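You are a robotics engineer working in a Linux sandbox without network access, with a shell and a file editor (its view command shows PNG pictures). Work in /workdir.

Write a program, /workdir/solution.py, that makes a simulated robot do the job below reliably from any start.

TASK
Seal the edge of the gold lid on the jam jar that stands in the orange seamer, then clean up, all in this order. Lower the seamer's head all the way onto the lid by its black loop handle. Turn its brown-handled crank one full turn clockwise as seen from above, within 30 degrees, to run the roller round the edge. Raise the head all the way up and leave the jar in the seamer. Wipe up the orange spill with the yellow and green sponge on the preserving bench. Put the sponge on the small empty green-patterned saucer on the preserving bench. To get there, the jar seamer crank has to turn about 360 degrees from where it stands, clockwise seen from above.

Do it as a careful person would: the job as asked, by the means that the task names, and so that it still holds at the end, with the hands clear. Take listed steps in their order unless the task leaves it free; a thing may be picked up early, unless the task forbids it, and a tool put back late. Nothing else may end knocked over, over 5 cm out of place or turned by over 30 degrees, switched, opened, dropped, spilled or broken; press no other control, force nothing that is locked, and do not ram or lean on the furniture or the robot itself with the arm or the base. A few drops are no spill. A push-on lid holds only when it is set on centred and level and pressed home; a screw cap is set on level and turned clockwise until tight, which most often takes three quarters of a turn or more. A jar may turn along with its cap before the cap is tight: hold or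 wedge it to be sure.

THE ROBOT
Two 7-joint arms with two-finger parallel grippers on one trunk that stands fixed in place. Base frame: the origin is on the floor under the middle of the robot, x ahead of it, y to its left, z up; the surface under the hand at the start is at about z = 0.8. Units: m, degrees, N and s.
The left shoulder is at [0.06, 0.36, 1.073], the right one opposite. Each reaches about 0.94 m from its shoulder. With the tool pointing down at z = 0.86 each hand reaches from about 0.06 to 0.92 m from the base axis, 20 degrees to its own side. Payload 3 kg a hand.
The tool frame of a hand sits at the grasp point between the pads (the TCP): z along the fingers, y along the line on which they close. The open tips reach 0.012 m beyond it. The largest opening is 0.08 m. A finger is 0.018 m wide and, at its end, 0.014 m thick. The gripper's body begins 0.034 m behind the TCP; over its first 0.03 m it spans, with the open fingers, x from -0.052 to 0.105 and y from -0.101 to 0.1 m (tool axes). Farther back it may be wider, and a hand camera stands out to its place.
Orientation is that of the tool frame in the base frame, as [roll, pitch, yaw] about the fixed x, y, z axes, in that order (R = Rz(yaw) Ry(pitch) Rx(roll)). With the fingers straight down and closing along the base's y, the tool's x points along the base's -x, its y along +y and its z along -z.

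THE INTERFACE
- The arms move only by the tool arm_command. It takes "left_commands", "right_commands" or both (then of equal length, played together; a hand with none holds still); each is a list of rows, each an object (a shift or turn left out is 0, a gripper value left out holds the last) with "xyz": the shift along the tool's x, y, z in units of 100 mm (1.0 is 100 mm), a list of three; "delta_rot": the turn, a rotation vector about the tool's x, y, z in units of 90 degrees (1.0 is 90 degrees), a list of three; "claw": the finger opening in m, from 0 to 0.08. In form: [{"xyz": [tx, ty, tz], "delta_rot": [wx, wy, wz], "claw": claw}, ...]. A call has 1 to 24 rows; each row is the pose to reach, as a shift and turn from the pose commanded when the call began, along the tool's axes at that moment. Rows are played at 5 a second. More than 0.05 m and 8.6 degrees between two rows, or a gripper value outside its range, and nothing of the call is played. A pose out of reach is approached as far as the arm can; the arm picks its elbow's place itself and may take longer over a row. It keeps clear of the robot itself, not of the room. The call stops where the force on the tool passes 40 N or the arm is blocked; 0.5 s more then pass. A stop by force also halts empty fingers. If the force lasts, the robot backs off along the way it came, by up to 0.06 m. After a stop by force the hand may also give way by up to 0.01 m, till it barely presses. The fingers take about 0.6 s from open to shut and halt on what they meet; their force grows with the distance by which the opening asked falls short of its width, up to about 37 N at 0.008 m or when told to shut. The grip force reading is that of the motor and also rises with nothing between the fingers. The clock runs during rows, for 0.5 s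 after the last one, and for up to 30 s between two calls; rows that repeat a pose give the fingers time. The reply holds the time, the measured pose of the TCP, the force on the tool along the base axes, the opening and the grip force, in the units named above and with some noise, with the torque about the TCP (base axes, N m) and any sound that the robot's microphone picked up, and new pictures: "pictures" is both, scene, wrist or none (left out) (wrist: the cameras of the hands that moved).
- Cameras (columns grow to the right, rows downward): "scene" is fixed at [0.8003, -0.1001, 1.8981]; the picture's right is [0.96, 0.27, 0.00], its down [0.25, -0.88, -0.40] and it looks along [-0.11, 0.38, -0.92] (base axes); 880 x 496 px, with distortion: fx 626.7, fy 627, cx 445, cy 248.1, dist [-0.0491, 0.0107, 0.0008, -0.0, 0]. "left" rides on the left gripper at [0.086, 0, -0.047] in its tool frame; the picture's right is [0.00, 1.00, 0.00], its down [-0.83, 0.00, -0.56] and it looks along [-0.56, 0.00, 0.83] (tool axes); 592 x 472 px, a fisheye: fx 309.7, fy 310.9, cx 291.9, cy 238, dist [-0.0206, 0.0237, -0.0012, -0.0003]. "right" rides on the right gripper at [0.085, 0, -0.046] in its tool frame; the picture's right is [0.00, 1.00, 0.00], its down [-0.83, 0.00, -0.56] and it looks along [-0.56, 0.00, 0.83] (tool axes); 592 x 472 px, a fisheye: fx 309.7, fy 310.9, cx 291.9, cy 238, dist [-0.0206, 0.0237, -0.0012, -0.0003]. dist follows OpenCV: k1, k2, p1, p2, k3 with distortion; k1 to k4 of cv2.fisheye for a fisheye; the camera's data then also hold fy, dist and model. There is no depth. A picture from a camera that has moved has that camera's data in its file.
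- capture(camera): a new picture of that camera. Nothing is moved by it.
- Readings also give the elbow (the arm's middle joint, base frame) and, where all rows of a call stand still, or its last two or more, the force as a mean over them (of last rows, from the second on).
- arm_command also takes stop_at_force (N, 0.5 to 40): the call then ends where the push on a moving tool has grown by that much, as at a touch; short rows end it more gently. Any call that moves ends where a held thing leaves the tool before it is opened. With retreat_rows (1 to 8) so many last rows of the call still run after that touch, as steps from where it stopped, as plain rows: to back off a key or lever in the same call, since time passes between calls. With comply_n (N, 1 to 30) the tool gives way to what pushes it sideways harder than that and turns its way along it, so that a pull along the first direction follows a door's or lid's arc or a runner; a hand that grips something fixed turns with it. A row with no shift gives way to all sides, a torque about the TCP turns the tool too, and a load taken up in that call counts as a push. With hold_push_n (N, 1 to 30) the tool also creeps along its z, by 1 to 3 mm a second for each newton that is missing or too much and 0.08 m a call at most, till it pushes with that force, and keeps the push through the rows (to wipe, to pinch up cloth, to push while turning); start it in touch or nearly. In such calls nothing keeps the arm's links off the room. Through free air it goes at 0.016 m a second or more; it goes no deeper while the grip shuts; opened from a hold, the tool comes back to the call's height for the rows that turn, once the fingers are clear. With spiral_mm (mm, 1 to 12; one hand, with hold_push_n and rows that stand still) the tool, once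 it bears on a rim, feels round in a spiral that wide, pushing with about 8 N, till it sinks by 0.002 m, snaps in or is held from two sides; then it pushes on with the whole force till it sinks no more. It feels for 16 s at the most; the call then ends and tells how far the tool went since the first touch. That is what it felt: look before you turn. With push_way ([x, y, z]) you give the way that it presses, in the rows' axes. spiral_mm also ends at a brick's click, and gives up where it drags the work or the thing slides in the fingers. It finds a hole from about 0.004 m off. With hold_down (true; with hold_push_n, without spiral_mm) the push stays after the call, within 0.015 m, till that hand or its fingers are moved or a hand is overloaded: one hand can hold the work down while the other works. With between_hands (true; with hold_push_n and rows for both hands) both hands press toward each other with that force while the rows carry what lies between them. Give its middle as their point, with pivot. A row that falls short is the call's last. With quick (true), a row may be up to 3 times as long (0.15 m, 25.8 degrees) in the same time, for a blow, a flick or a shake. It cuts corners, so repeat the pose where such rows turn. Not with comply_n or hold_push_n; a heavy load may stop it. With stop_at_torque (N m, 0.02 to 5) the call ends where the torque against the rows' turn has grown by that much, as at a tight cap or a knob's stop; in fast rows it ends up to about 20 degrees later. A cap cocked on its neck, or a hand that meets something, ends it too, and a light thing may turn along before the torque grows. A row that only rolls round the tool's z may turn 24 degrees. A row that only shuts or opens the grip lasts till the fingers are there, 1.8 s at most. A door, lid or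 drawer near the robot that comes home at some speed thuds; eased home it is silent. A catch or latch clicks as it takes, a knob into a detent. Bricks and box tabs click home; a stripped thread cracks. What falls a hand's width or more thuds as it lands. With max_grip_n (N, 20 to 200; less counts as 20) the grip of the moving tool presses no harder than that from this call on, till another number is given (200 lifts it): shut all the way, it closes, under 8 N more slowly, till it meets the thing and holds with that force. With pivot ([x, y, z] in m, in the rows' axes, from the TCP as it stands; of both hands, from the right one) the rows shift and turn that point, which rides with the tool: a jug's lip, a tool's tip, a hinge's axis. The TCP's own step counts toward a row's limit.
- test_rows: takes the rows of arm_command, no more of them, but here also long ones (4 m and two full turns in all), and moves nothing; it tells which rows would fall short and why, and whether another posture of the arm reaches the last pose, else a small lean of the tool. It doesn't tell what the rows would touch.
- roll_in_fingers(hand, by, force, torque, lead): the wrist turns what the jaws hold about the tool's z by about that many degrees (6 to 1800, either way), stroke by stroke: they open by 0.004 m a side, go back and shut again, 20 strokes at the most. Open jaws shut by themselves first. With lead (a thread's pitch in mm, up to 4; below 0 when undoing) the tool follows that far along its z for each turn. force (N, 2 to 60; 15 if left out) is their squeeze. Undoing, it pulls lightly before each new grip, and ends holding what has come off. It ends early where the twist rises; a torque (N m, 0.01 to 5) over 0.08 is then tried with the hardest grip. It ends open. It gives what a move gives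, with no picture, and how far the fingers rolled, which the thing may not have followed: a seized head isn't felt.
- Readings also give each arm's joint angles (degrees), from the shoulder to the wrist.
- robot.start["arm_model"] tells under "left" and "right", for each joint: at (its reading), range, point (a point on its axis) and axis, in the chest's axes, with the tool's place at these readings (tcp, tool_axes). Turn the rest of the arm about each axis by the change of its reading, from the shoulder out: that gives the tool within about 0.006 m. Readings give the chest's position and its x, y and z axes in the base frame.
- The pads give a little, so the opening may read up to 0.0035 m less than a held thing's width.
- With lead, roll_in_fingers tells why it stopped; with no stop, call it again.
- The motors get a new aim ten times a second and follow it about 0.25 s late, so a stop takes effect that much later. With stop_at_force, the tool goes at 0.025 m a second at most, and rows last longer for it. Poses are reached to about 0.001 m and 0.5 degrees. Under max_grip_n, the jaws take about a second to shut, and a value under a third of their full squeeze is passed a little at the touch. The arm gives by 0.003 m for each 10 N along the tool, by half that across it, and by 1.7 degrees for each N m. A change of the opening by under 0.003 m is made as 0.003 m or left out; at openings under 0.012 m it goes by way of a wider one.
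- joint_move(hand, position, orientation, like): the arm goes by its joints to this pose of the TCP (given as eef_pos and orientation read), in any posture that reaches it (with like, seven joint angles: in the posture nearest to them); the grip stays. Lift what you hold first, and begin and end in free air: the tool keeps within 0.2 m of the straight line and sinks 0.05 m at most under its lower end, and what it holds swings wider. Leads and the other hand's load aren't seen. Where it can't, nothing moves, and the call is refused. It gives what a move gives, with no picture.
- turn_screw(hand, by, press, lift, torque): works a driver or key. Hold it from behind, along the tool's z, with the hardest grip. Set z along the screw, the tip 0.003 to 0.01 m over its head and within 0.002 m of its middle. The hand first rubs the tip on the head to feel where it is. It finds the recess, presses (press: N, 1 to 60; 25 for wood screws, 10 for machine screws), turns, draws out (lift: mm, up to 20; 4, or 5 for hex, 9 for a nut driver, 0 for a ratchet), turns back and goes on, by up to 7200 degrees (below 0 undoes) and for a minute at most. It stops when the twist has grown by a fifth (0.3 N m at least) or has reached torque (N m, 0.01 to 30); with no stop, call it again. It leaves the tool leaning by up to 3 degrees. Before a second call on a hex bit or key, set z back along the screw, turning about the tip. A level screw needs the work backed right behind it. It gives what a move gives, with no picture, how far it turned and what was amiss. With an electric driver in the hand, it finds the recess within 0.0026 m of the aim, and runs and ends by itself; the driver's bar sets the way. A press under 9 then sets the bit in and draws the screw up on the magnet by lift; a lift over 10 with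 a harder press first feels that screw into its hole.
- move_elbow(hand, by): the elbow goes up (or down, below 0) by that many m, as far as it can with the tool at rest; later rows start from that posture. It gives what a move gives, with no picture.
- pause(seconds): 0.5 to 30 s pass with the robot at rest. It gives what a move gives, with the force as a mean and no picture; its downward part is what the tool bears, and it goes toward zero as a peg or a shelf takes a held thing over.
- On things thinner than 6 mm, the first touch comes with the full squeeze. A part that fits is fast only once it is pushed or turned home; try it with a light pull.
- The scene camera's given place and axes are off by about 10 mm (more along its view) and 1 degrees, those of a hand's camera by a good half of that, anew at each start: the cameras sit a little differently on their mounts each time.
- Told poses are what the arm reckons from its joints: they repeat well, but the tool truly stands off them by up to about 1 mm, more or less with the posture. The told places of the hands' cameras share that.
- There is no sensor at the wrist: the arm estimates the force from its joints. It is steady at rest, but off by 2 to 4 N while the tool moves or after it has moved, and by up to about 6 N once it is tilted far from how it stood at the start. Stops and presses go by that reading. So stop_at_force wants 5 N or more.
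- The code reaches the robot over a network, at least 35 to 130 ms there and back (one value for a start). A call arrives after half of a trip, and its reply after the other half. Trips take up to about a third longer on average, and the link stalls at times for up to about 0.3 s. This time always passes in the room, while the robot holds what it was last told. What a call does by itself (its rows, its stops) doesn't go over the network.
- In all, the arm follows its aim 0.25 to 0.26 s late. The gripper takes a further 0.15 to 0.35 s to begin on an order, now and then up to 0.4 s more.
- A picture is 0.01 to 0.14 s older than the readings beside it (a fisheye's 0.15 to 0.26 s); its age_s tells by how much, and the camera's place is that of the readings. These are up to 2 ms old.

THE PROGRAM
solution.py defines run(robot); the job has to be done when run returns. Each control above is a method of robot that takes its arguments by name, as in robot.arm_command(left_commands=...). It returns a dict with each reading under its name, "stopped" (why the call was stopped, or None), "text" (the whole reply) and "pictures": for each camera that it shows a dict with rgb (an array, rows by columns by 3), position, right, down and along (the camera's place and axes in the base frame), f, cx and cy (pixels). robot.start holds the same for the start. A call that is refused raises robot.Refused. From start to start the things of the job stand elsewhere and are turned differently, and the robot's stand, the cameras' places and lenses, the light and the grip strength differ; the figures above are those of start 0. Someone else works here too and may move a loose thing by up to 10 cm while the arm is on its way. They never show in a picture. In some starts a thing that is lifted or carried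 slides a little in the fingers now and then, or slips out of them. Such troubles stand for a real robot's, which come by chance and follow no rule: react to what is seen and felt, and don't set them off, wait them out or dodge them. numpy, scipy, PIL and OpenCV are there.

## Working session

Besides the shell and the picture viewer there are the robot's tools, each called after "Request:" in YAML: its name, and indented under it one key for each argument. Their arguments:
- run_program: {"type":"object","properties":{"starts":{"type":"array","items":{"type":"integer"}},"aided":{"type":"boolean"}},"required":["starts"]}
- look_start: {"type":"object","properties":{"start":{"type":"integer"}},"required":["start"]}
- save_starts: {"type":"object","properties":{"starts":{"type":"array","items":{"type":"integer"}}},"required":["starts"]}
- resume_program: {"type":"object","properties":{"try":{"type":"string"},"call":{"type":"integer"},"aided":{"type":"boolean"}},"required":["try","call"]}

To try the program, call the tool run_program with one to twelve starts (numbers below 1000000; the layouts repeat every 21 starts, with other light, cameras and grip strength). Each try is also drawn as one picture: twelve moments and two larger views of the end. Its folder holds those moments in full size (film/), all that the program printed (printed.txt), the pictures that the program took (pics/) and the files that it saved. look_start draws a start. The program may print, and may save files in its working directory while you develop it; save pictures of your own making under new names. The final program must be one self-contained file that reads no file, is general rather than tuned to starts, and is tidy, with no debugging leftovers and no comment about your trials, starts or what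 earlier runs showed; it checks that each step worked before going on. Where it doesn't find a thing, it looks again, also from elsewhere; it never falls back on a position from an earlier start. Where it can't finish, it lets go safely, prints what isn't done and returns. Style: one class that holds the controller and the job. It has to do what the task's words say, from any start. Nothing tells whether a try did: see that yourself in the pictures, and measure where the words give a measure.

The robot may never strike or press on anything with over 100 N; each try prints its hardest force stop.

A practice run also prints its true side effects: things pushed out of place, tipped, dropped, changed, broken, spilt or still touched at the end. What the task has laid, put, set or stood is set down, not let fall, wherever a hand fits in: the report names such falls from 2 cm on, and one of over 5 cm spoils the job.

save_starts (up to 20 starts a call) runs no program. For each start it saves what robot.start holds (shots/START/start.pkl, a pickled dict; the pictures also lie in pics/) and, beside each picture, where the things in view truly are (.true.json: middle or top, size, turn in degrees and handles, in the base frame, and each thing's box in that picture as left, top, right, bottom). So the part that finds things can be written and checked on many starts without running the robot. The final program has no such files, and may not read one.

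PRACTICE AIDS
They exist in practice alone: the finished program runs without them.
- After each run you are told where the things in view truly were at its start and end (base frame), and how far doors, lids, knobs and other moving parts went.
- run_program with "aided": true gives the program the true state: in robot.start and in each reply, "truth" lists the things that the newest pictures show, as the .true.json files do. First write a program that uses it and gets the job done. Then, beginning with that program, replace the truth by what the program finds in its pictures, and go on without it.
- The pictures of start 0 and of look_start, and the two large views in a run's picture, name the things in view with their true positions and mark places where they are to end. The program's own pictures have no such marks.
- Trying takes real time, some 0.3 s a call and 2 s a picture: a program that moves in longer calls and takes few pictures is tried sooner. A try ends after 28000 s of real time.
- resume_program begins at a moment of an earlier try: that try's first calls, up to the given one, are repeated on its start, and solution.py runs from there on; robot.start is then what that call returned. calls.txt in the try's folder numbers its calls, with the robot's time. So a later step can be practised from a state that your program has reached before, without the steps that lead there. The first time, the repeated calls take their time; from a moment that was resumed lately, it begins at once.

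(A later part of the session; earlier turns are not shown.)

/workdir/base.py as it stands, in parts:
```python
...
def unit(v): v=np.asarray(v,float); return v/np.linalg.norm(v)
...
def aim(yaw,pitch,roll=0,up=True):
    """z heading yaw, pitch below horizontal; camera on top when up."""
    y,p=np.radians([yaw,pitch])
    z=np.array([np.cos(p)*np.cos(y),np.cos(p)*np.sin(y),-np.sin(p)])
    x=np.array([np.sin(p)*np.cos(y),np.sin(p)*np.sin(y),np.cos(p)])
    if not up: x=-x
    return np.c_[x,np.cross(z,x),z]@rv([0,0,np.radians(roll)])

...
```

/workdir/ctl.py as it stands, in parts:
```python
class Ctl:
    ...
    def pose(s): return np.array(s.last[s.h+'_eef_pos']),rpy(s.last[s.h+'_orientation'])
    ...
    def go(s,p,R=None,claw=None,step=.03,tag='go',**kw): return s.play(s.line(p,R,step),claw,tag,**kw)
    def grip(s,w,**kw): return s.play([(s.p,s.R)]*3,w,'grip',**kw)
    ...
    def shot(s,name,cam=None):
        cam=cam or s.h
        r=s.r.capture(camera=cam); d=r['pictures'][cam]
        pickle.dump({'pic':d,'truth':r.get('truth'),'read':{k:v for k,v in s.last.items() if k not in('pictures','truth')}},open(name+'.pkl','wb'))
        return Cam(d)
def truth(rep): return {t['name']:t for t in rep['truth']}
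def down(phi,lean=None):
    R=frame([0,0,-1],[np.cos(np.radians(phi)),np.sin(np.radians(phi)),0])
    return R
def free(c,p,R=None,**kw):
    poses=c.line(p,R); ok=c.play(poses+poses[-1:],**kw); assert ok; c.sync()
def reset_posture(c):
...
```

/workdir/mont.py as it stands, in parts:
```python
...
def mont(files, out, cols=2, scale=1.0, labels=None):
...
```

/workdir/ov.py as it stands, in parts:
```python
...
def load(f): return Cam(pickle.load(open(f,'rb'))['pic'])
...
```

```bash
cd /workdir && cat ov.py mont.py crop.py tab.py tab2.py; ls runs runs/*; cat e3.py e4.py
```

```text
from base import *
import sys,json
from PIL import Image
def circle(c,r,n=40):
    a=np.linspace(0,2*np.pi,n); return np.array(c)+np.c_[r*np.cos(a),r*np.sin(a),0*a]
def poly(pts,n=12):
    pts=np.array(pts,float); return np.concatenate([np.linspace(a,b,n) for a,b in zip(pts[:-1],pts[1:])])
def rect(x0,x1,y0,y1,z): return poly([[x0,y0,z],[x1,y0,z],[x1,y1,z],[x0,y1,z],[x0,y0,z]])
def draw(cam,curves,box,S=3,gain=1.5):
    im=np.clip(cam.rgb.astype(float)*gain,0,255).astype(np.uint8)
    im=cv2.resize(im[box[1]:box[3],box[0]:box[2]],None,fx=S,fy=S,interpolation=cv2.INTER_CUBIC)
    for c in curves:
        uv=(cam.project(c)-box[:2]+.5)*S-.5
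        cv2.polylines(im,[np.round(uv*16).astype(np.int32)],False,(0,255,255),1,cv2.LINE_AA,4)
    return im
def load(f): return Cam(pickle.load(open(f,'rb'))['pic'])
def loadj(f):
    d=json.load(open(f[:-4]+'.json')); d['rgb']=np.array(Image.open(f).convert('RGB')); return Cam(d)
def side(ims,out):
    H=max(i.shape[0] for i in ims); Image.fromarray(np.hstack([np.pad(i,((0,H-i.shape[0]),(0,0),(0,0))) for i in ims])).save(out)
if __name__=='__main__':
    P=np.array([.86,.24,0])
    cur=[rect(-.1,.16,-.08,.08,.812),circle([-.085,0,1.099],.011),circle([-.085,0,1.159],.011),circle([0,0,.934],.043),
      rect(-.03,.11,-.022,.022,1.052),poly([[.02,.022,1.037],[.02,.075,1.037],[.1,.075,1.037],[.1,.022,1.037]]),
      poly([[0,0,1.052],[0,0,1.08],[-.085,0,1.08],[-.085,0,1.1]]),poly([[.13,0,.812],[.13,0,1.25]]),circle([0,0,1.0],.05)]
    cur=[c+P for c in cur]
    r='runs/003_start0/'
    side([draw(load(r+'f.pkl'),cur,np.array([120,0,460,330]),2.4),draw(load(r+'e.pkl'),cur,np.array([180,0,400,280]),2.8),draw(load(r+'a.pkl'),cur,np.array([210,0,350,260]),3)],'v/a.png')
import sys
from PIL import Image, ImageDraw
def mont(files, out, cols=2, scale=1.0, labels=None):
    ims=[Image.open(f).convert('RGB') if isinstance(f,str) else Image.fromarray(f) for f in files]
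    w=int(max(i.width for i in ims)*scale); h=int(max(i.height for i in ims)*scale)
    rows=(len(ims)+cols-1)//cols
    M=Image.new('RGB',(w*cols,h*rows))
    for k,i in enumerate(ims):
        i=i.resize((int(i.width*scale),int(i.height*scale)),Image.LANCZOS)
        ImageDraw.Draw(i).text((4,4),labels[k] if labels else str(files[k])[-40:],fill=(255,0,255))
        M.paste(i,((k%cols)*w,(k//cols)*h))
    M.save(out)
if __name__=='__main__':
    mont(sys.argv[4:],sys.argv[1],int(sys.argv[2]),float(sys.argv[3]))
import sys
from PIL import Image
def crops(specs,out,H=600):
    ims=[]
    for f,b in specs:
        i=Image.open(f).convert('RGB').crop(b); s=H/i.height
        ims.append(i.resize((int(i.width*s),H),Image.LANCZOS))
    M=Image.new('RGB',(sum(i.width for i in ims),H)); x=0
    for i in ims: M.paste(i,(x,0)); x+=i.width
    M.save(out)
import json,pickle,numpy as np
for s in range(21):
    T={}
    for c in ['scene','left','right']:
        for t in json.load(open(f'shots/{s}/pics/000_{c}.true.json'))['things']: T[t['name']]=t
    d=pickle.load(open(f'shots/{s}/start.pkl','rb'))
    h=T.get('jar seamer head');c=T.get('jar seamer crank');sp=T.get('sponge');sa=T.get('saucer')
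    print(s,'head',h['centre'],h['handles'],h['now'],h['shut_open'],'crank',c['handles'],c['pivot'],c['now'],'\n   sponge',sp['centre'],sp['top_z'],'saucer',sa['centre'],sa['size'],sa['foot_top_z'],'L',d['left_eef_pos'],'R',d['right_eef_pos'], 'cam',d['pictures']['scene']['position'], set(T)-{'jar seamer head','jar seamer crank','sponge','saucer'})
import json,pickle,numpy as np
np.set_printoptions(precision=3,suppress=True)
for s in range(21):
    T={}
    for c in ['scene','left','right']:
        for t in json.load(open(f'shots/{s}/pics/000_{c}.true.json'))['things']: T[t['name']]=t
    P=np.array(T['jar seamer crank']['pivot'][:2]); C=np.array(T['sponge']['corners'])[:,:2]; m=C.mean(0)
    e=[C[1]-C[0],C[2]-C[1]]; L=max(e,key=np.linalg.norm); W=min(e,key=np.linalg.norm); l,w=np.linalg.norm(L),np.linalg.norm(W); L=L/l*np.sign(L[0]); N=np.array([-L[1],L[0]])
    jar=P+[-.28,.15]; sa=np.array(T['saucer']['centre'][:2])
    print(s,'rel',m-P,'yaw %4.0f'%np.degrees(np.arctan2(L[1],L[0])),'size %.3f %.3f'%(l,w),'jar along/across',np.array([(jar-m)@L,(jar-m)@N]),'seamer',np.array([(P-m)@L,(P-m)@N]),'saucer-spill',sa-(P+[-.22,-.09]))
d=pickle.load(open('shots/2/start.pkl','rb')); print(d['left_joint angles'])
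runs:
003_start0
004_start2
005_start2
006_start2
007_start2
008_start13
008_start9

runs/003_start0:
a.pkl
b.pkl
c.pkl
calls.txt
d.pkl
e.pkl
f.pkl
f_s.pkl
film
film.png
g.pkl
h.pkl
i.pkl
i_s.pkl
pics
printed.txt
solution.py

runs/004_start2:
a.pkl
b.pkl
c.pkl
c_s.pkl
calls.txt
d.pkl
e.pkl
e_s.pkl
f.pkl
film
film.png
g.pkl
h.pkl
i.pkl
j_s.pkl
k120.pkl
k180.pkl
k60.pkl
l.pkl
pics
printed.txt
solution.py

runs/005_start2:
a.pkl
b.pkl
c.pkl
c_s.pkl
calls.txt
d.pkl
e.pkl
e_s.pkl
f.pkl
film
film.png
g.pkl
h.pkl
i.pkl
j_s.pkl
k120.pkl
k60.pkl
l.pkl
pics
printed.txt
solution.py

runs/006_start2:
calls.txt
film
film.png
k120.pkl
k180.pkl
k240.pkl
k300.pkl
k360.pkl
k60.pkl
pics
printed.txt
solution.py
v1.pkl
v2.pkl
v3.pkl
v4.pkl
v5.pkl
v6.pkl
v7.pkl
v8.pkl
v9.pkl

runs/007_start2:
calls.txt
film
film.png
pics
printed.txt
s1.pkl
s2.pkl
s3.pkl
s4.pkl
s5.pkl
s5s.pkl
s6.pkl
s7.pkl
s7s.pkl
solution.py
v8.pkl
v9.pkl
w0.pkl
w0s.pkl
w1.pkl
w1s.pkl
w2.pkl
w2s.pkl
x0.pkl
x1.pkl
x2.pkl

runs/008_start13:
calls.txt
d0.pkl
d1.pkl
d2.pkl
d3.pkl
film
film.png
pics
printed.txt
r1.pkl
s1.pkl
s2.pkl
s2s.pkl
s3.pkl
solution.py
v0.pkl
v1.pkl
v2.pkl
v3.pkl
v4.pkl

runs/008_start9:
calls.txt
d0.pkl
d1.pkl
d2.pkl
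d3.pkl
film
film.png
pics
printed.txt
r1.pkl
s1.pkl
s2.pkl
s2s.pkl
s3.pkl
solution.py
v0.pkl
v1.pkl
v2.pkl
v3.pkl
v4.pkl
def run(robot):
    c=Ctl(robot); T=truth(robot.start)
    P=np.array(T['jar seamer crank']['pivot']); P[2]=0
    RL=aim(-35,25,-90)
    g=P+[.025,.071,1.037]
    assert c.go(P+[-.3,.03,1.25],aim(0,90,-90)); c.shot('v1')
    assert c.go(P+[-.28,0,1.22],aim(-5,56)); c.shot('v2')
    assert c.go(P+[-.2,.03,1.2],aim(-5,35)); c.shot('v3')
    assert c.go(P+[-.17,.14,1.15],aim(-5,35,-80),claw=.045)
    assert c.go(g-.10*RL[:,2],RL)
    c.shot('v4')
    assert c.go(g-.02*RL[:,2])
    assert c.go(g,stop_at_force=10)
    c.grip(0,max_grip_n=30)
    c.go(c.p-[0,0,.08],stop_at_force=15,step=.005)
    c.grip(.045); 
    assert c.go(c.p-.10*RL[:,2]); c.shot('v5')
    assert c.go(P+[-.17,.12,1.13],aim(-5,35,-80),claw=.05)
    def at(a,ya,pitch):
        t=np.radians(180-a); p=P+[.085*np.cos(t),.085*np.sin(t),1.07]
        return p,aim(-7+ya,pitch)
    k0,RK=at(0,0,35)
    assert c.go(k0-.07*RK[:,2],RK,claw=.05); c.shot('v6')
    assert c.go(k0,stop_at_force=10)
    for a in range(0,360,30):
        pitch=31+5*np.cos(np.radians(a+15))
        assert c.go(*at(a,15,pitch),tag='back')
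        c.grip(0,max_grip_n=25)
        if not c.play([at(a+k,15-k,pitch) for k in range(5,31,5)],tag='crank%d'%(a+30)): break
        if a%60==30: c.shot('k%d'%(a+30))
        c.grip(.045)
    assert c.go(*at(0,0,35),tag='back')
    c.go(c.p-.07*RK[:,2],stop_at_force=8); c.shot('v7')
    assert c.go(P+[-.17,.12,1.13],aim(-5,35,-80),claw=.045)
    g[2]-=.064
    assert c.go(g-.10*RL[:,2],RL)
    assert c.go(g-.02*RL[:,2])
    assert c.go(g,stop_at_force=10)
    c.grip(0,max_grip_n=30)
    c.go(c.p+[0,0,.125],stop_at_force=15,step=.0055)
    c.grip(.045)
    assert c.go(c.p-.10*RL[:,2]); c.shot('v8')
    assert c.go(P+[-.22,.14,1.18],aim(-5,45,-80),claw=.08)
    assert c.go(P+[-.3,.03,1.2],aim(0,90,-90)); c.shot('v9')
def run(robot):
    c=Ctl(robot)
    P=np.array([.91,.29,0])
    RL=aim(-35,25,-90)
    z0=c.p[2]
    for k in range(24):
        if not c.go(c.p+[0,0,.005],step=.005): break
        if c.last['left_ft_force'][2]<-30: break
    c.grip(.045); c.sync()
    assert c.go(c.p-.10*RL[:,2],RL); c.shot('v8'); c.sync()
    assert c.go(P+[-.22,.14,1.18],aim(-5,45,-80),claw=.08); c.sync()
    assert c.go(P+[-.3,.03,1.2],aim(0,90,-90)); c.shot('v9'); c.sync()
    T=truth(c.last); sp=T['sponge']; C=np.array(sp['corners'])[:,:2]; m=C.mean(0)
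    e=[C[1]-C[0],C[2]-C[1]]; L=unit(max(e,key=np.linalg.norm)); L=L*np.sign(-L[0])
    RS=frame([0,0,-1],[*L,0])
    assert c.go([*m,.96],RS); c.shot('s1'); c.sync()
    assert c.go([*m,.86]); 
    assert c.go([*m,.822],stop_at_force=8); c.shot('s2')
    c.grip(0,max_grip_n=20); c.shot('s3')
    assert c.go([*m,.9]); c.shot('s4')
    RW=frame([0,0,-1],[-1,0,0])
    s=P[:2]+[-.22,-.09]
    assert c.go([s[0]-.0,s[1]+.07,.9],RW); c.shot('s5'); c.shot('s5s','scene')
    assert c.go([s[0]-.0,s[1]+.07,.835])
    c.go(c.p-[0,0,.03],stop_at_force=6,step=.004); c.shot('s6')
    for k in range(3):
        c.go([s[0],s[1]-.02,c.p[2]],step=.01,hold_push_n=6); c.sync(); c.shot('w%d'%k);c.shot('w%ds'%k,'scene')
        c.go([s[0],s[1]+.07,c.p[2]],step=.01,hold_push_n=6); c.sync(); c.shot('x%d'%k)
    c.go(c.p+[0,0,.1]); c.shot('s7'); c.shot('s7s','scene')
```

```bash
cd /workdir && python tab2.py; cat > show.py <<'E'
import sys,pickle
from mont import mont
out=sys.argv[1]; cols=int(sys.argv[2]); sc=float(sys.argv[3]); fs=sys.argv[4:]
mont([pickle.load(open(f,'rb'))['pic']['rgb'] for f in fs],out,cols,sc,labels=[f[-24:] for f in fs])
E
python show.py v/a.png 3 1 runs/008_start13/{v0,v1,v2,v3,s1,s2}.pkl; cat shots/13/pics/000_scene.true.json | head -c 3000
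```

```text
0 rel [-0.329 -0.03 ] yaw  -17 size 0.090 0.060 jar along/across [-0.007  0.186] seamer [0.305 0.127] saucer-spill [-0.102 -0.131]
1 rel [-0.228  0.046] yaw   12 size 0.090 0.060 jar along/across [-0.029  0.113] seamer [ 0.213 -0.093] saucer-spill [-0.022 -0.138]
2 rel [-0.341  0.039] yaw   29 size 0.090 0.060 jar along/across [0.107 0.068] seamer [ 0.281 -0.197] saucer-spill [-0.067 -0.137]
3 rel [-0.339 -0.001] yaw    3 size 0.089 0.060 jar along/across [0.066 0.148] seamer [ 0.339 -0.014] saucer-spill [ 0.001 -0.149]
4 rel [-0.168  0.141] yaw  -79 size 0.090 0.060 jar along/across [-0.03  -0.108] seamer [0.17  0.138] saucer-spill [ 0.018 -0.126]
5 rel [-0.36   0.033] yaw  -89 size 0.090 0.060 jar along/across [-0.115  0.083] seamer [0.041 0.359] saucer-spill [-0.04 -0.14]
6 rel [-0.351  0.043] yaw  -86 size 0.089 0.059 jar along/across [-0.101  0.079] seamer [0.07  0.347] saucer-spill [-0.04 -0.14]
7 rel [-0.159  0.229] yaw   36 size 0.090 0.060 jar along/across [-0.144  0.007] seamer [-0.006 -0.279] saucer-spill [-0.01  -0.134]
8 rel [-0.32   0.027] yaw   59 size 0.090 0.060 jar along/across [0.126 0.03 ] seamer [ 0.144 -0.287] saucer-spill [-0.091 -0.126]
9 rel [-0.162  0.089] yaw   45 size 0.090 0.060 jar along/across [-0.039  0.127] seamer [ 0.05  -0.178] saucer-spill [-0.093 -0.126]
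10 rel [-0.348 -0.012] yaw   40 size 0.090 0.060 jar along/across [0.156 0.08 ] seamer [ 0.274 -0.215] saucer-spill [-0.04 -0.14]
11 rel [-0.327 -0.007] yaw  -25 size 0.089 0.060 jar along/across [-0.022  0.162] seamer [0.295 0.142] saucer-spill [-0.088 -0.122]
12 rel [-0.35  -0.068] yaw  -27 size 0.089 0.060 jar along/across [-0.035  0.226] seamer [0.283 0.217] saucer-spill [-0.04 -0.14]
13 rel [-0.254  0.048] yaw    8 size 0.090 0.060 jar along/across [-0.011  0.105] seamer [ 0.244 -0.084] saucer-spill [-0.069 -0.126]
14 rel [-0.265  0.037] yaw    3 size 0.090 0.059 jar along/across [-0.01   0.113] seamer [ 0.263 -0.049] saucer-spill [-0.097 -0.123]
15 rel [-0.185  0.062] yaw  -84 size 0.090 0.060 jar along/across [-0.098 -0.085] seamer [0.082 0.177] saucer-spill [-0.04 -0.14]
16 rel [-0.341 -0.067] yaw   -0 size 0.090 0.060 jar along/across [0. 0.] seamer [0. 0.] saucer-spill [-0.075 -0.125]
17 rel [-0.355  0.055] yaw    3 size 0.089 0.059 jar along/across [0.08  0.091] seamer [ 0.351 -0.075] saucer-spill [-0.04 -0.14]
18 rel [-0.168  0.103] yaw   76 size 0.090 0.060 jar along/across [0.018 0.12 ] seamer [-0.059 -0.188] saucer-spill [-0.114 -0.088]
19 rel [-0.316  0.031] yaw   -3 size 0.090 0.060 jar along/across [0.031 0.12 ] seamer [ 0.317 -0.017] saucer-spill [-0.04 -0.14]
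20 rel [-0.144  0.128] yaw   85 size 0.089 0.060 jar along/across [0.01  0.137] seamer [-0.115 -0.155] saucer-spill [-0.003 -0.121]
[4.4, -40.7, -3.4, 122.9, -2.2, 97.7, 1.4]
{"time_s": 0.0, "things": [{"name": "jar seamer head", "centre": [0.89, 0.247, 1.027], "handles": [[0.92, 0.315, 1.037]], "moves": "slides", "axis": [0.0, 0.0, -1.0], "now": 0.04, "shut_open": [0.0, 0.106], "box": [505, 363, 610, 480]}, {"name": "jar seamer crank", "centre": [0.797, 0.233, 1.099], "handles": [[0.775, 0.24, 1.129]], "moves": "turns", "axis": [0.0, 0.0, -1.0], "pivot": [0.86, 0.24, 1.052], "now": 0.0, "shut_open": [0.0, 360.0], "box": [498, 334, 543, 414]}, {"name": "sponge", "centre": [0.606, 0.288, 0.816], "corners": [[0.646, 0.324, 0.818], [0.557, 0.311, 0.803], [0.566, 0.252, 0.803], [0.655, 0.265, 0.803]], "top_z": 0.832, "box": [452, 244, 501, 296]}, {"name": "saucer", "centre": [0.571, 0.024, 0.809], "size": [0.15, 0.143, 0.019], "yaw": -175.0, "tilt": 0, "foot_top_z": [0.8, 0.819], "box": [325, 281, 395, 352]}, {"name": "fruit dryer dial", "centre": [0.671, -0.4, 1.078], "handles": [[0.664, -0.4, 1.078]], "moves": "turns", "axis": [1.0, 0.0, 0.0], "pivot": [0.68, -0.4, 1.078], "now": 0.0, "shut_open": [0.0, 180.0], "box": [108, 482, 134, 504]}]}
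```

View /workdir/v/a.png

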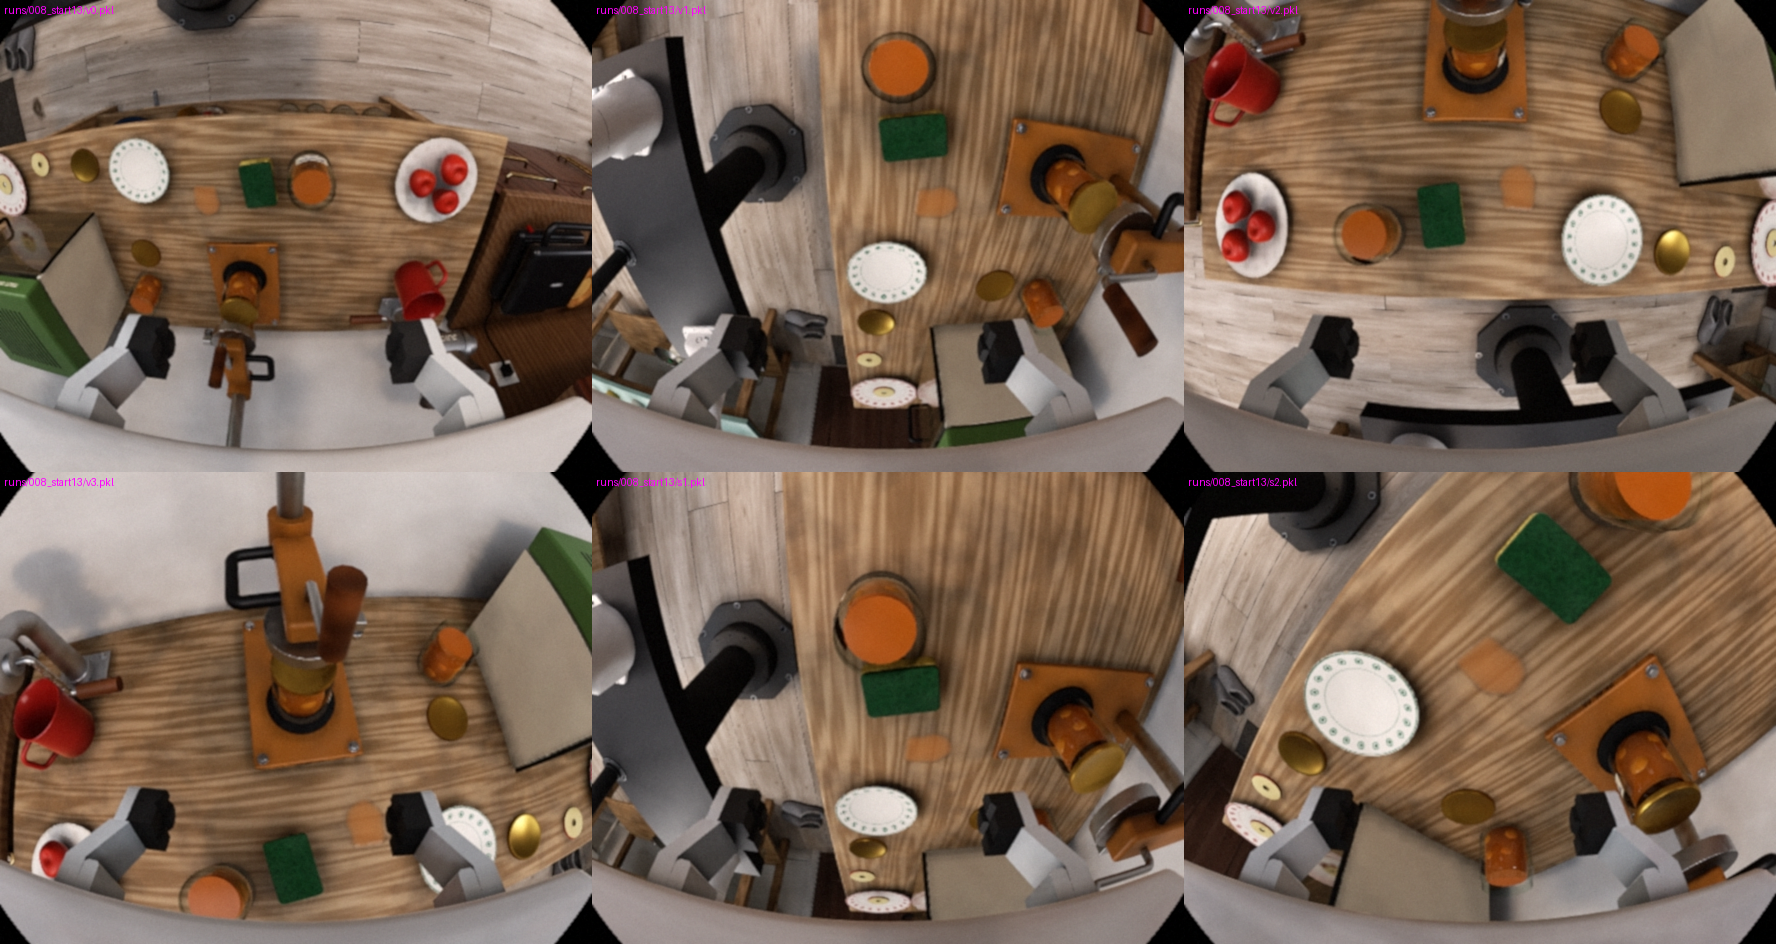

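```bash
cd /workdir && cat > g1.py <<'E'
from base import *
import json,itertools
np.set_printoptions(precision=3,suppress=True)
def boxpts(lo,hi,st=.008):
    ax=[np.linspace(a,b,int(np.ceil((b-a)/st))+1) for a,b in zip(lo,hi)]
    g=np.stack(np.meshgrid(*ax,indexing='ij'),-1); m=np.ones(g.shape[:3],bool); m[1:-1,1:-1,1:-1]=False
    return g[m]
def hand(th):
  return np.concatenate([boxpts([-.0105,.04,-.034],[.0105,.064,-.01]),boxpts([-.0105,-.064,-.034],[.0105,-.04,-.01]),boxpts([-.009,.04,-.01],[.009,.055,.012]),boxpts([-.009,-.055,-.01],[.009,-.04,.012]),
   boxpts([-th,-.101,-.11],[th,.101,-.034]),boxpts([-.052,-.03,-.11],[.105,.03,-.034])])
for th in (.0315,):
 H=hand(th)
 for s in range(21):
    T={}
    for c in ['scene','left','right']:
        for t in json.load(open(f'shots/{s}/pics/000_{c}.true.json'))['things']: T[t['name']]=t
    P=np.array(T['jar seamer crank']['pivot'][:2]); C=np.array(T['sponge']['corners'])[:,:2]; m=C.mean(0)
    e=[C[1]-C[0],C[2]-C[1]]; L=unit(max(e,key=np.linalg.norm)); yaw=np.degrees(np.arctan2(L[1],L[0]))%180
    jar=P+[-.28,.15]; res=[]
    for side,off,dy,pitch in itertools.product((0,180),np.arange(-.03,.031,.01),range(-20,21,5),(90,75,60,50)):
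        R=aim(yaw+side+dy,pitch); p=np.r_[m+off*L,.824]
        X=H@R.T+p
        d=np.maximum(np.linalg.norm(X[:,:2]-jar,axis=1)-.044,X[:,2]-.907).min()
        low=X[:,2].min()-.8
        cost=abs(off)/.03+abs(dy)/15+(90-pitch)/30
        if low>.003: res.append((min(d,.015)*300-cost,d,low,(yaw+side+dy)%360,off,dy,pitch))
    res.sort(reverse=True); print(s,np.array(res[0][1:]),' max',np.array(max(res,key=lambda r:r[1])[1:]))
E
python g1.py; ls runs/007_start2/film
```

```text
0 [  0.041   0.012 342.57    0.      0.     90.   ]  max [  0.07    0.009 142.57    0.03  -20.     50.   ]
1 [  0.018   0.012 352.184  -0.03  -20.     90.   ]  max [  0.029   0.009 182.184  -0.03  -10.     50.   ]
2 [  0.023   0.012 208.56    0.      0.     90.   ]  max [  0.056   0.012 228.56    0.03   20.     90.   ]
3 [  0.014   0.012 182.573   0.      0.     90.   ]  max [ 0.073  0.009 12.573  0.03  10.    50.   ]
4 [  0.018   0.012 300.934   0.03   20.     90.   ]  max [  0.025   0.009 110.934   0.03   10.     50.   ]
5 [  0.038   0.012 271.273   0.      0.     90.   ]  max [  0.069   0.012 251.273   0.03  -20.     90.   ]
6 [  0.025   0.012 274.497   0.      0.     90.   ]  max [  0.054   0.012 254.497   0.03  -20.     90.   ]
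7 [ 0.048  0.012 35.981  0.     0.    90.   ]  max [ 0.078  0.012 35.981 -0.03   0.    90.   ]
8 [  0.03    0.012 238.601   0.      0.     90.   ]  max [  0.063   0.012 248.601   0.03   10.     90.   ]
9 [  0.016   0.012 215.451  -0.03  -10.     90.   ]  max [  0.045   0.009 215.451  -0.03  -10.     50.   ]
10 [  0.072   0.012 220.05    0.      0.     90.   ]  max [  0.107   0.012 240.05    0.03   20.     90.   ]
11 [  0.017   0.012 335.45    0.      0.     90.   ]  max [  0.064   0.009 135.45    0.03  -20.     50.   ]
12 [  0.081   0.012 333.435   0.      0.     90.   ]  max [  0.119   0.009 133.435   0.03  -20.     50.   ]
13 [  0.017   0.009 173.31   -0.03  -15.     50.   ]  max [  0.017   0.009 173.31   -0.03  -15.     50.   ]
14 [  0.022   0.009 167.545  -0.03  -15.     50.   ]  max [  0.022   0.009 167.545  -0.03  -15.     50.   ]
15 [  0.023   0.012 276.411   0.      0.     90.   ]  max [  0.053   0.012 296.411   0.03   20.     90.   ]
16 [  0.124   0.012 270.      0.      0.     90.   ]  max [  0.158   0.012 255.      0.03  -15.     90.   ]
17 [  0.015   0.012 183.215   0.01    0.     90.   ]  max [  0.042   0.009 353.215   0.03  -10.     50.   ]
18 [ 0.015  0.009 85.809  0.03  10.    60.   ]  max [ 0.031  0.009 90.809  0.03  15.    50.   ]
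19 [ 0.015  0.01   7.455 -0.03  10.    75.   ]  max [ 0.035  0.009  7.455 -0.03  10.    50.   ]
20 [ 0.015  0.009 94.864  0.03  10.    60.   ]  max [  0.039   0.009 104.864   0.03   20.     50.   ]
00_0s.png
01_19s.png
02_37s.png
03_57s.png
04_75s.png
05_93s.png
06_118s.png
07_141s.png
08_167s.png
09_196s.png
10_210s.png
11_219s.png
```

```bash
cd /workdir && cat > g2.py <<'E'
from base import *
import json,itertools
np.set_printoptions(precision=3,suppress=True)
def boxpts(lo,hi,st=.008):
    ax=[np.linspace(a,b,int(np.ceil((b-a)/st))+1) for a,b in zip(lo,hi)]
    g=np.stack(np.meshgrid(*ax,indexing='ij'),-1); m=np.ones(g.shape[:3],bool); m[1:-1,1:-1,1:-1]=False
    return g[m]
def hand(th):
  return np.concatenate([boxpts([-.0105,.04,-.034],[.0105,.064,-.01]),boxpts([-.0105,-.064,-.034],[.0105,-.04,-.01]),boxpts([-.009,.04,-.01],[.009,.055,.012]),boxpts([-.009,-.055,-.01],[.009,-.04,.012]),
   boxpts([-th,-.101,-.11],[th,.101,-.034]),boxpts([-.052,-.03,-.11],[.105,.03,-.034],.015),boxpts([-.055,-.055,-.3],[.055,.055,-.11],.02)])
def dbox(X,lo,hi): return np.linalg.norm(np.maximum(np.maximum(lo-X,X-hi),0),axis=1).min()
for th in (.0315,.022):
 H=hand(th)
 for s in (1,4,9,13,14,17,18,19,20):
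    T={}
    for c in ['scene','left','right']:
        for t in json.load(open(f'shots/{s}/pics/000_{c}.true.json'))['things']: T[t['name']]=t
    P=np.array(T['jar seamer crank']['pivot'][:2]); C=np.array(T['sponge']['corners'])[:,:2]; m=C.mean(0)
    e=[C[1]-C[0],C[2]-C[1]]; L=unit(max(e,key=np.linalg.norm)); yaw=np.degrees(np.arctan2(L[1],L[0]))%180
    jar=P+[-.28,.15]; res=[]
    for side,off,dy,pitch in itertools.product((0,180),np.arange(-.03,.031,.005),range(-20,21,5),(90,75,60,50)):
        if abs(off)+.03*abs(np.tan(np.radians(dy)))>.036: continue
        R=aim(yaw+side+dy,pitch); p=np.r_[m+off*L,.824]
        X=H@R.T+p
        d=np.maximum(np.linalg.norm(X[:,:2]-jar,axis=1)-.044,X[:,2]-.907).min()
        Y=X-np.r_[P,0]
        d2=min(dbox(Y,[-.055,-.06,.8],[.16,.085,1.13]),dbox(Y,[-.1,-.03,1.11],[0,.03,1.2]))
        d=min(d,d2-.015)
        low=X[:,2].min()-.8
        cost=abs(off)/.03+abs(dy)/15+(90-pitch)/30
        if low>.003: res.append((min(d,.015)*300-cost,d,low,(yaw+side+dy)%360,off,dy,pitch))
    res.sort(reverse=True); print(s,np.array(res[0][1:]),' max',np.array(max(res,key=lambda r:r[1])[1:]))
E
python g2.py; python - <<'E'
import sys; sys.path.insert(0,'/workdir')
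from crop import crops
import os
os.chdir('/workdir')
from PIL import Image
print(Image.open('runs/007_start2/film/10_210s.png').size)
from mont import mont
mont(['runs/007_start2/film/10_210s.png','runs/007_start2/film/09_196s.png','runs/008_start13/film/'+sorted(os.listdir('runs/008_start13/film'))[-2],'runs/008_start9/film/'+sorted(os.listdir('runs/008_start9/film'))[-2]],'v/a.png',2,1.0)
E
```

```text
1 [  0.014   0.012 352.184  -0.025 -20.     90.   ]  max [  0.014   0.012 352.184  -0.025 -20.     90.   ]
4 [  0.013   0.012 300.934   0.025  20.     90.   ]  max [  0.013   0.012 300.934   0.025  20.     90.   ]
9 [  0.012   0.012 205.451  -0.01  -20.     90.   ]  max [  0.012   0.012 205.451  -0.01  -20.     90.   ]
13 [ 0.003  0.009 28.31   0.025 20.    50.   ]  max [ 0.003  0.009 28.31   0.025 20.    50.   ]
14 [ 0.007  0.009 22.545  0.025 20.    50.   ]  max [ 0.007  0.009 22.545  0.025 20.    50.   ]
17 [  0.015   0.012 183.215   0.01    0.     90.   ]  max [  0.042   0.009 353.215   0.03  -10.     50.   ]
18 [ 0.006  0.009 75.809  0.03   0.    50.   ]  max [ 0.006  0.009 75.809  0.03   0.    50.   ]
19 [  0.018   0.012 197.455  -0.025  20.     90.   ]  max [ 0.035  0.009  7.455 -0.03  10.    50.   ]
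20 [  0.011   0.009 249.864  -0.025 -15.     50.   ]  max [  0.011   0.009 249.864  -0.025 -15.     50.   ]
1 [  0.015   0.012 357.184  -0.025 -15.     90.   ]  max [  0.023   0.012 352.184  -0.025 -20.     90.   ]
4 [  0.015   0.012 115.934   0.025  15.     90.   ]  max [  0.015   0.012 115.934   0.025  15.     90.   ]
9 [  0.013   0.012 205.451  -0.005 -20.     90.   ]  max [  0.013   0.012 205.451  -0.005 -20.     90.   ]
13 [  0.004   0.012 348.31   -0.025 -20.     90.   ]  max [ 0.008  0.009 28.31   0.025 20.    50.   ]
14 [ 0.014  0.009 22.545  0.025 20.    50.   ]  max [ 0.014  0.009 22.545  0.025 20.    50.   ]
17 [  0.019   0.012 183.215   0.005   0.     90.   ]  max [  0.042   0.009 353.215   0.03  -10.     50.   ]
18 [ 0.009  0.009 75.809  0.03   0.    50.   ]  max [ 0.009  0.009 75.809  0.03   0.    50.   ]
19 [  0.015   0.012 187.455  -0.03   10.     90.   ]  max [ 0.037  0.009  7.455 -0.03  10.    50.   ]
20 [  0.018   0.009 249.864  -0.025 -15.     50.   ]  max [  0.018   0.009 249.864  -0.025 -15.     50.   ]
(640, 400)
```

View /workdir/v/a.png

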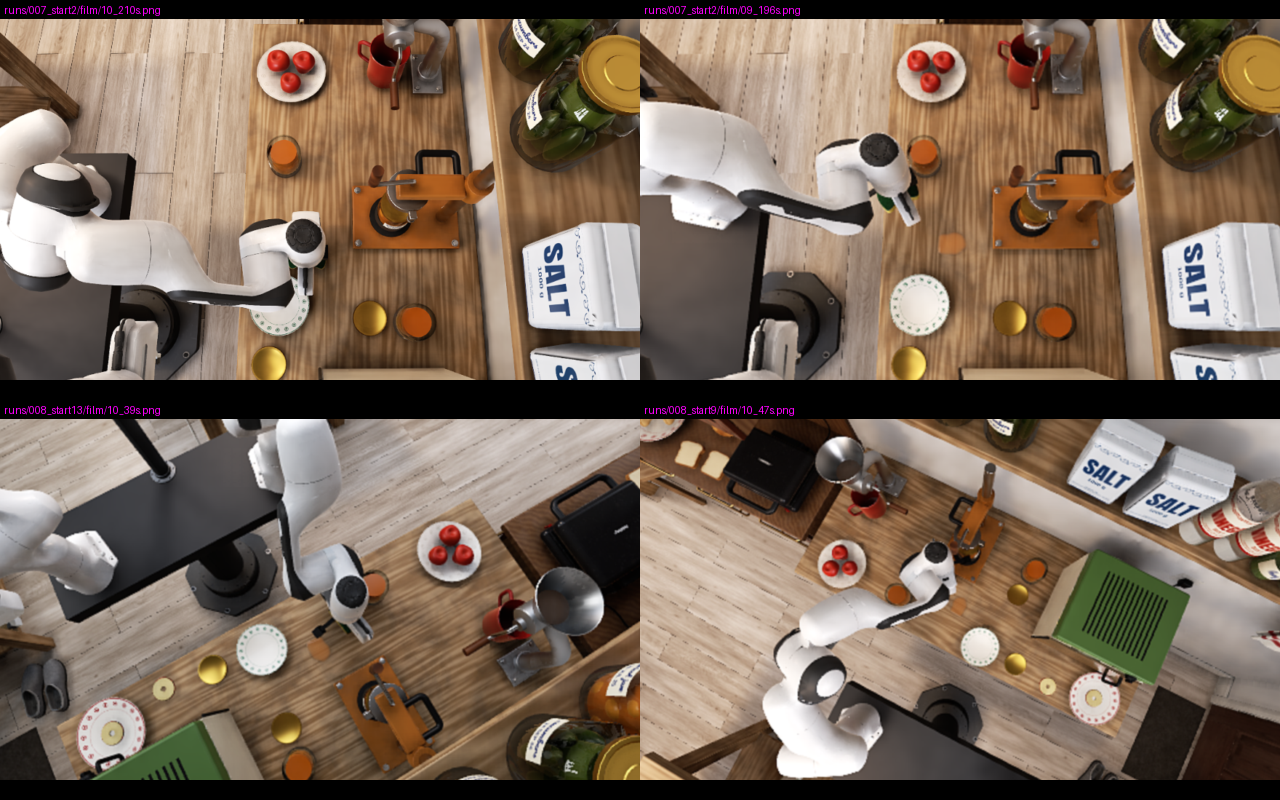

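```bash
cd /workdir && python - <<'E'
import pickle,numpy as np
d=pickle.load(open('shots/13/start.pkl','rb')); print(d['arm_model']['left']['range'])
E
cat > e6.py <<'E'
def turn(c,phi0,phi1,p=None,**kw):
    n=int(abs(phi1-phi0)//90)+1; p0=c.p.copy(); p=p0 if p is None else np.array(p)
    for k in range(1,n+1): free(c,p0+(p-p0)*k/n,down(phi0+(phi1-phi0)*k/n),**kw)
    return phi1
def sponge(c):
    sp=truth(c.r.capture(camera='left'))['sponge']; C=np.array(sp['corners'])[:,:2]; m=C.mean(0)
    e=[C[1]-C[0],C[2]-C[1]]; L=unit(max(e,key=np.linalg.norm)); print('SPONGE',m,L,sp['top_z']); return m,L
def run(robot):
    r=Ctl(robot,'right'); r.go([.40,-.33,1.3])
    c=Ctl(robot); T=truth(robot.start)
    P=np.array(T['jar seamer crank']['pivot']); P[2]=0
    pickle.dump({'pic':robot.start['pictures']['left'],'truth':robot.start['truth'],'read':{k:v for k,v in robot.start.items() if k not in('pictures','truth')}},open('v0.pkl','wb'))
    RL=aim(-35,25,-90); g=P+[.025,.071,1.037]
    free(c,P+[-.3,.08,1.2],down(90)); c.shot('v1')
    free(c,P+[-.3,0,1.2],aim(0,60)); c.shot('v2')
    free(c,P+[-.2,.05,1.17],aim(-8,33)); c.shot('v3')
    free(c,P+[-.17,.14,1.15],aim(-10,35,-80),claw=.045)
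    free(c,g-.10*RL[:,2],RL); c.shot('v4')
    free(c,P+[-.22,.16,1.15],aim(-10,45,-85),claw=.08)
    free(c,P+[-.28,.16,1.10],down(90)); reset_posture(c); c.shot('s1')
    hub=P+[-.27,-.04,1.05]
    free(c,hub,down(135)); c.shot('s2'); ph=135
    m,L=sponge(c); N=np.array([-L[1],L[0]]); jar=P[:2]+[-.28,.15]; N*=-np.sign((jar-m)@N)
    if abs((jar-m)@L)<.07 and abs((jar-m)@N)<.15:
        if L@[-1,-1]<0: L=-L
        h=(np.degrees(np.arctan2(N[1],N[0]))+60)%360-60
        h=np.clip(h,-20,270)
        ph=turn(c,ph,h,claw=0)
        a=m-(.045+.014+.015)*L
        free(c,[*a,.95]); c.shot('d0')
        c.go([*a,.819],stop_at_force=8,step=.01); c.shot('d1')
        c.go([*(a+.10*L),.819],step=.01,stop_at_force=10); c.shot('d2')
        c.go(c.p-[*(.005*L),0]); free(c,c.p+[0,0,.13]); c.shot('d3')
        free(c,hub,claw=.08); m,L=sponge(c)
    h=np.degrees(np.arctan2(L[1],L[0]))
    if (jar-m)@L>0: h+=180
    h=(h+60)%360-60
    if h>275: h-=180
    if h<-20: h+=180
    ph=turn(c,ph,h); free(c,[*m,.95]); c.shot('s3')
    c.go([*m,.822],stop_at_force=8,step=.01); c.grip(0,max_grip_n=20); c.shot('s4')
    free(c,[*m,.857]); c.shot('s5')
    s=P[:2]+[-.22,-.09]
    free(c,[*(s+[0,.07]),.857]); ph=turn(c,ph,180); c.shot('s6')
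    c.go(c.p-[0,0,.05],stop_at_force=6,step=.004)
    for k in range(2):
        c.go([s[0],s[1]-.01,c.p[2]],step=.01,hold_push_n=6); c.p[2]=c.pose()[0][2]
        c.go([s[0],s[1]+.07,c.p[2]],step=.01,hold_push_n=6); c.p[2]=c.pose()[0][2]; c.shot('w%d'%k)
    free(c,[*c.p[:2],.86]); ph=turn(c,ph,135)
    sa=T['saucer']['centre'][:2]
    free(c,[*sa,.86]); c.shot('p0'); free(c,[*sa,.90]); c.shot('p1')
    c.go([*sa,.85]); c.go([*sa,.815],stop_at_force=5,step=.004); c.shot('p2')
    c.grip(.075); c.go(c.p+[0,0,.12]); c.shot('p3'); sponge(c)
    free(c,hub); c.shot('p4')
E
cat base.py ctl.py e6.py > solution.py
```

```text
[[-164.0, 164.0], [-99.0, 99.0], [-164.0, 164.0], [6.0, 174.0], [-164.0, 164.0], [-33.0, 179.0], [-209.0, 119.0]]
```

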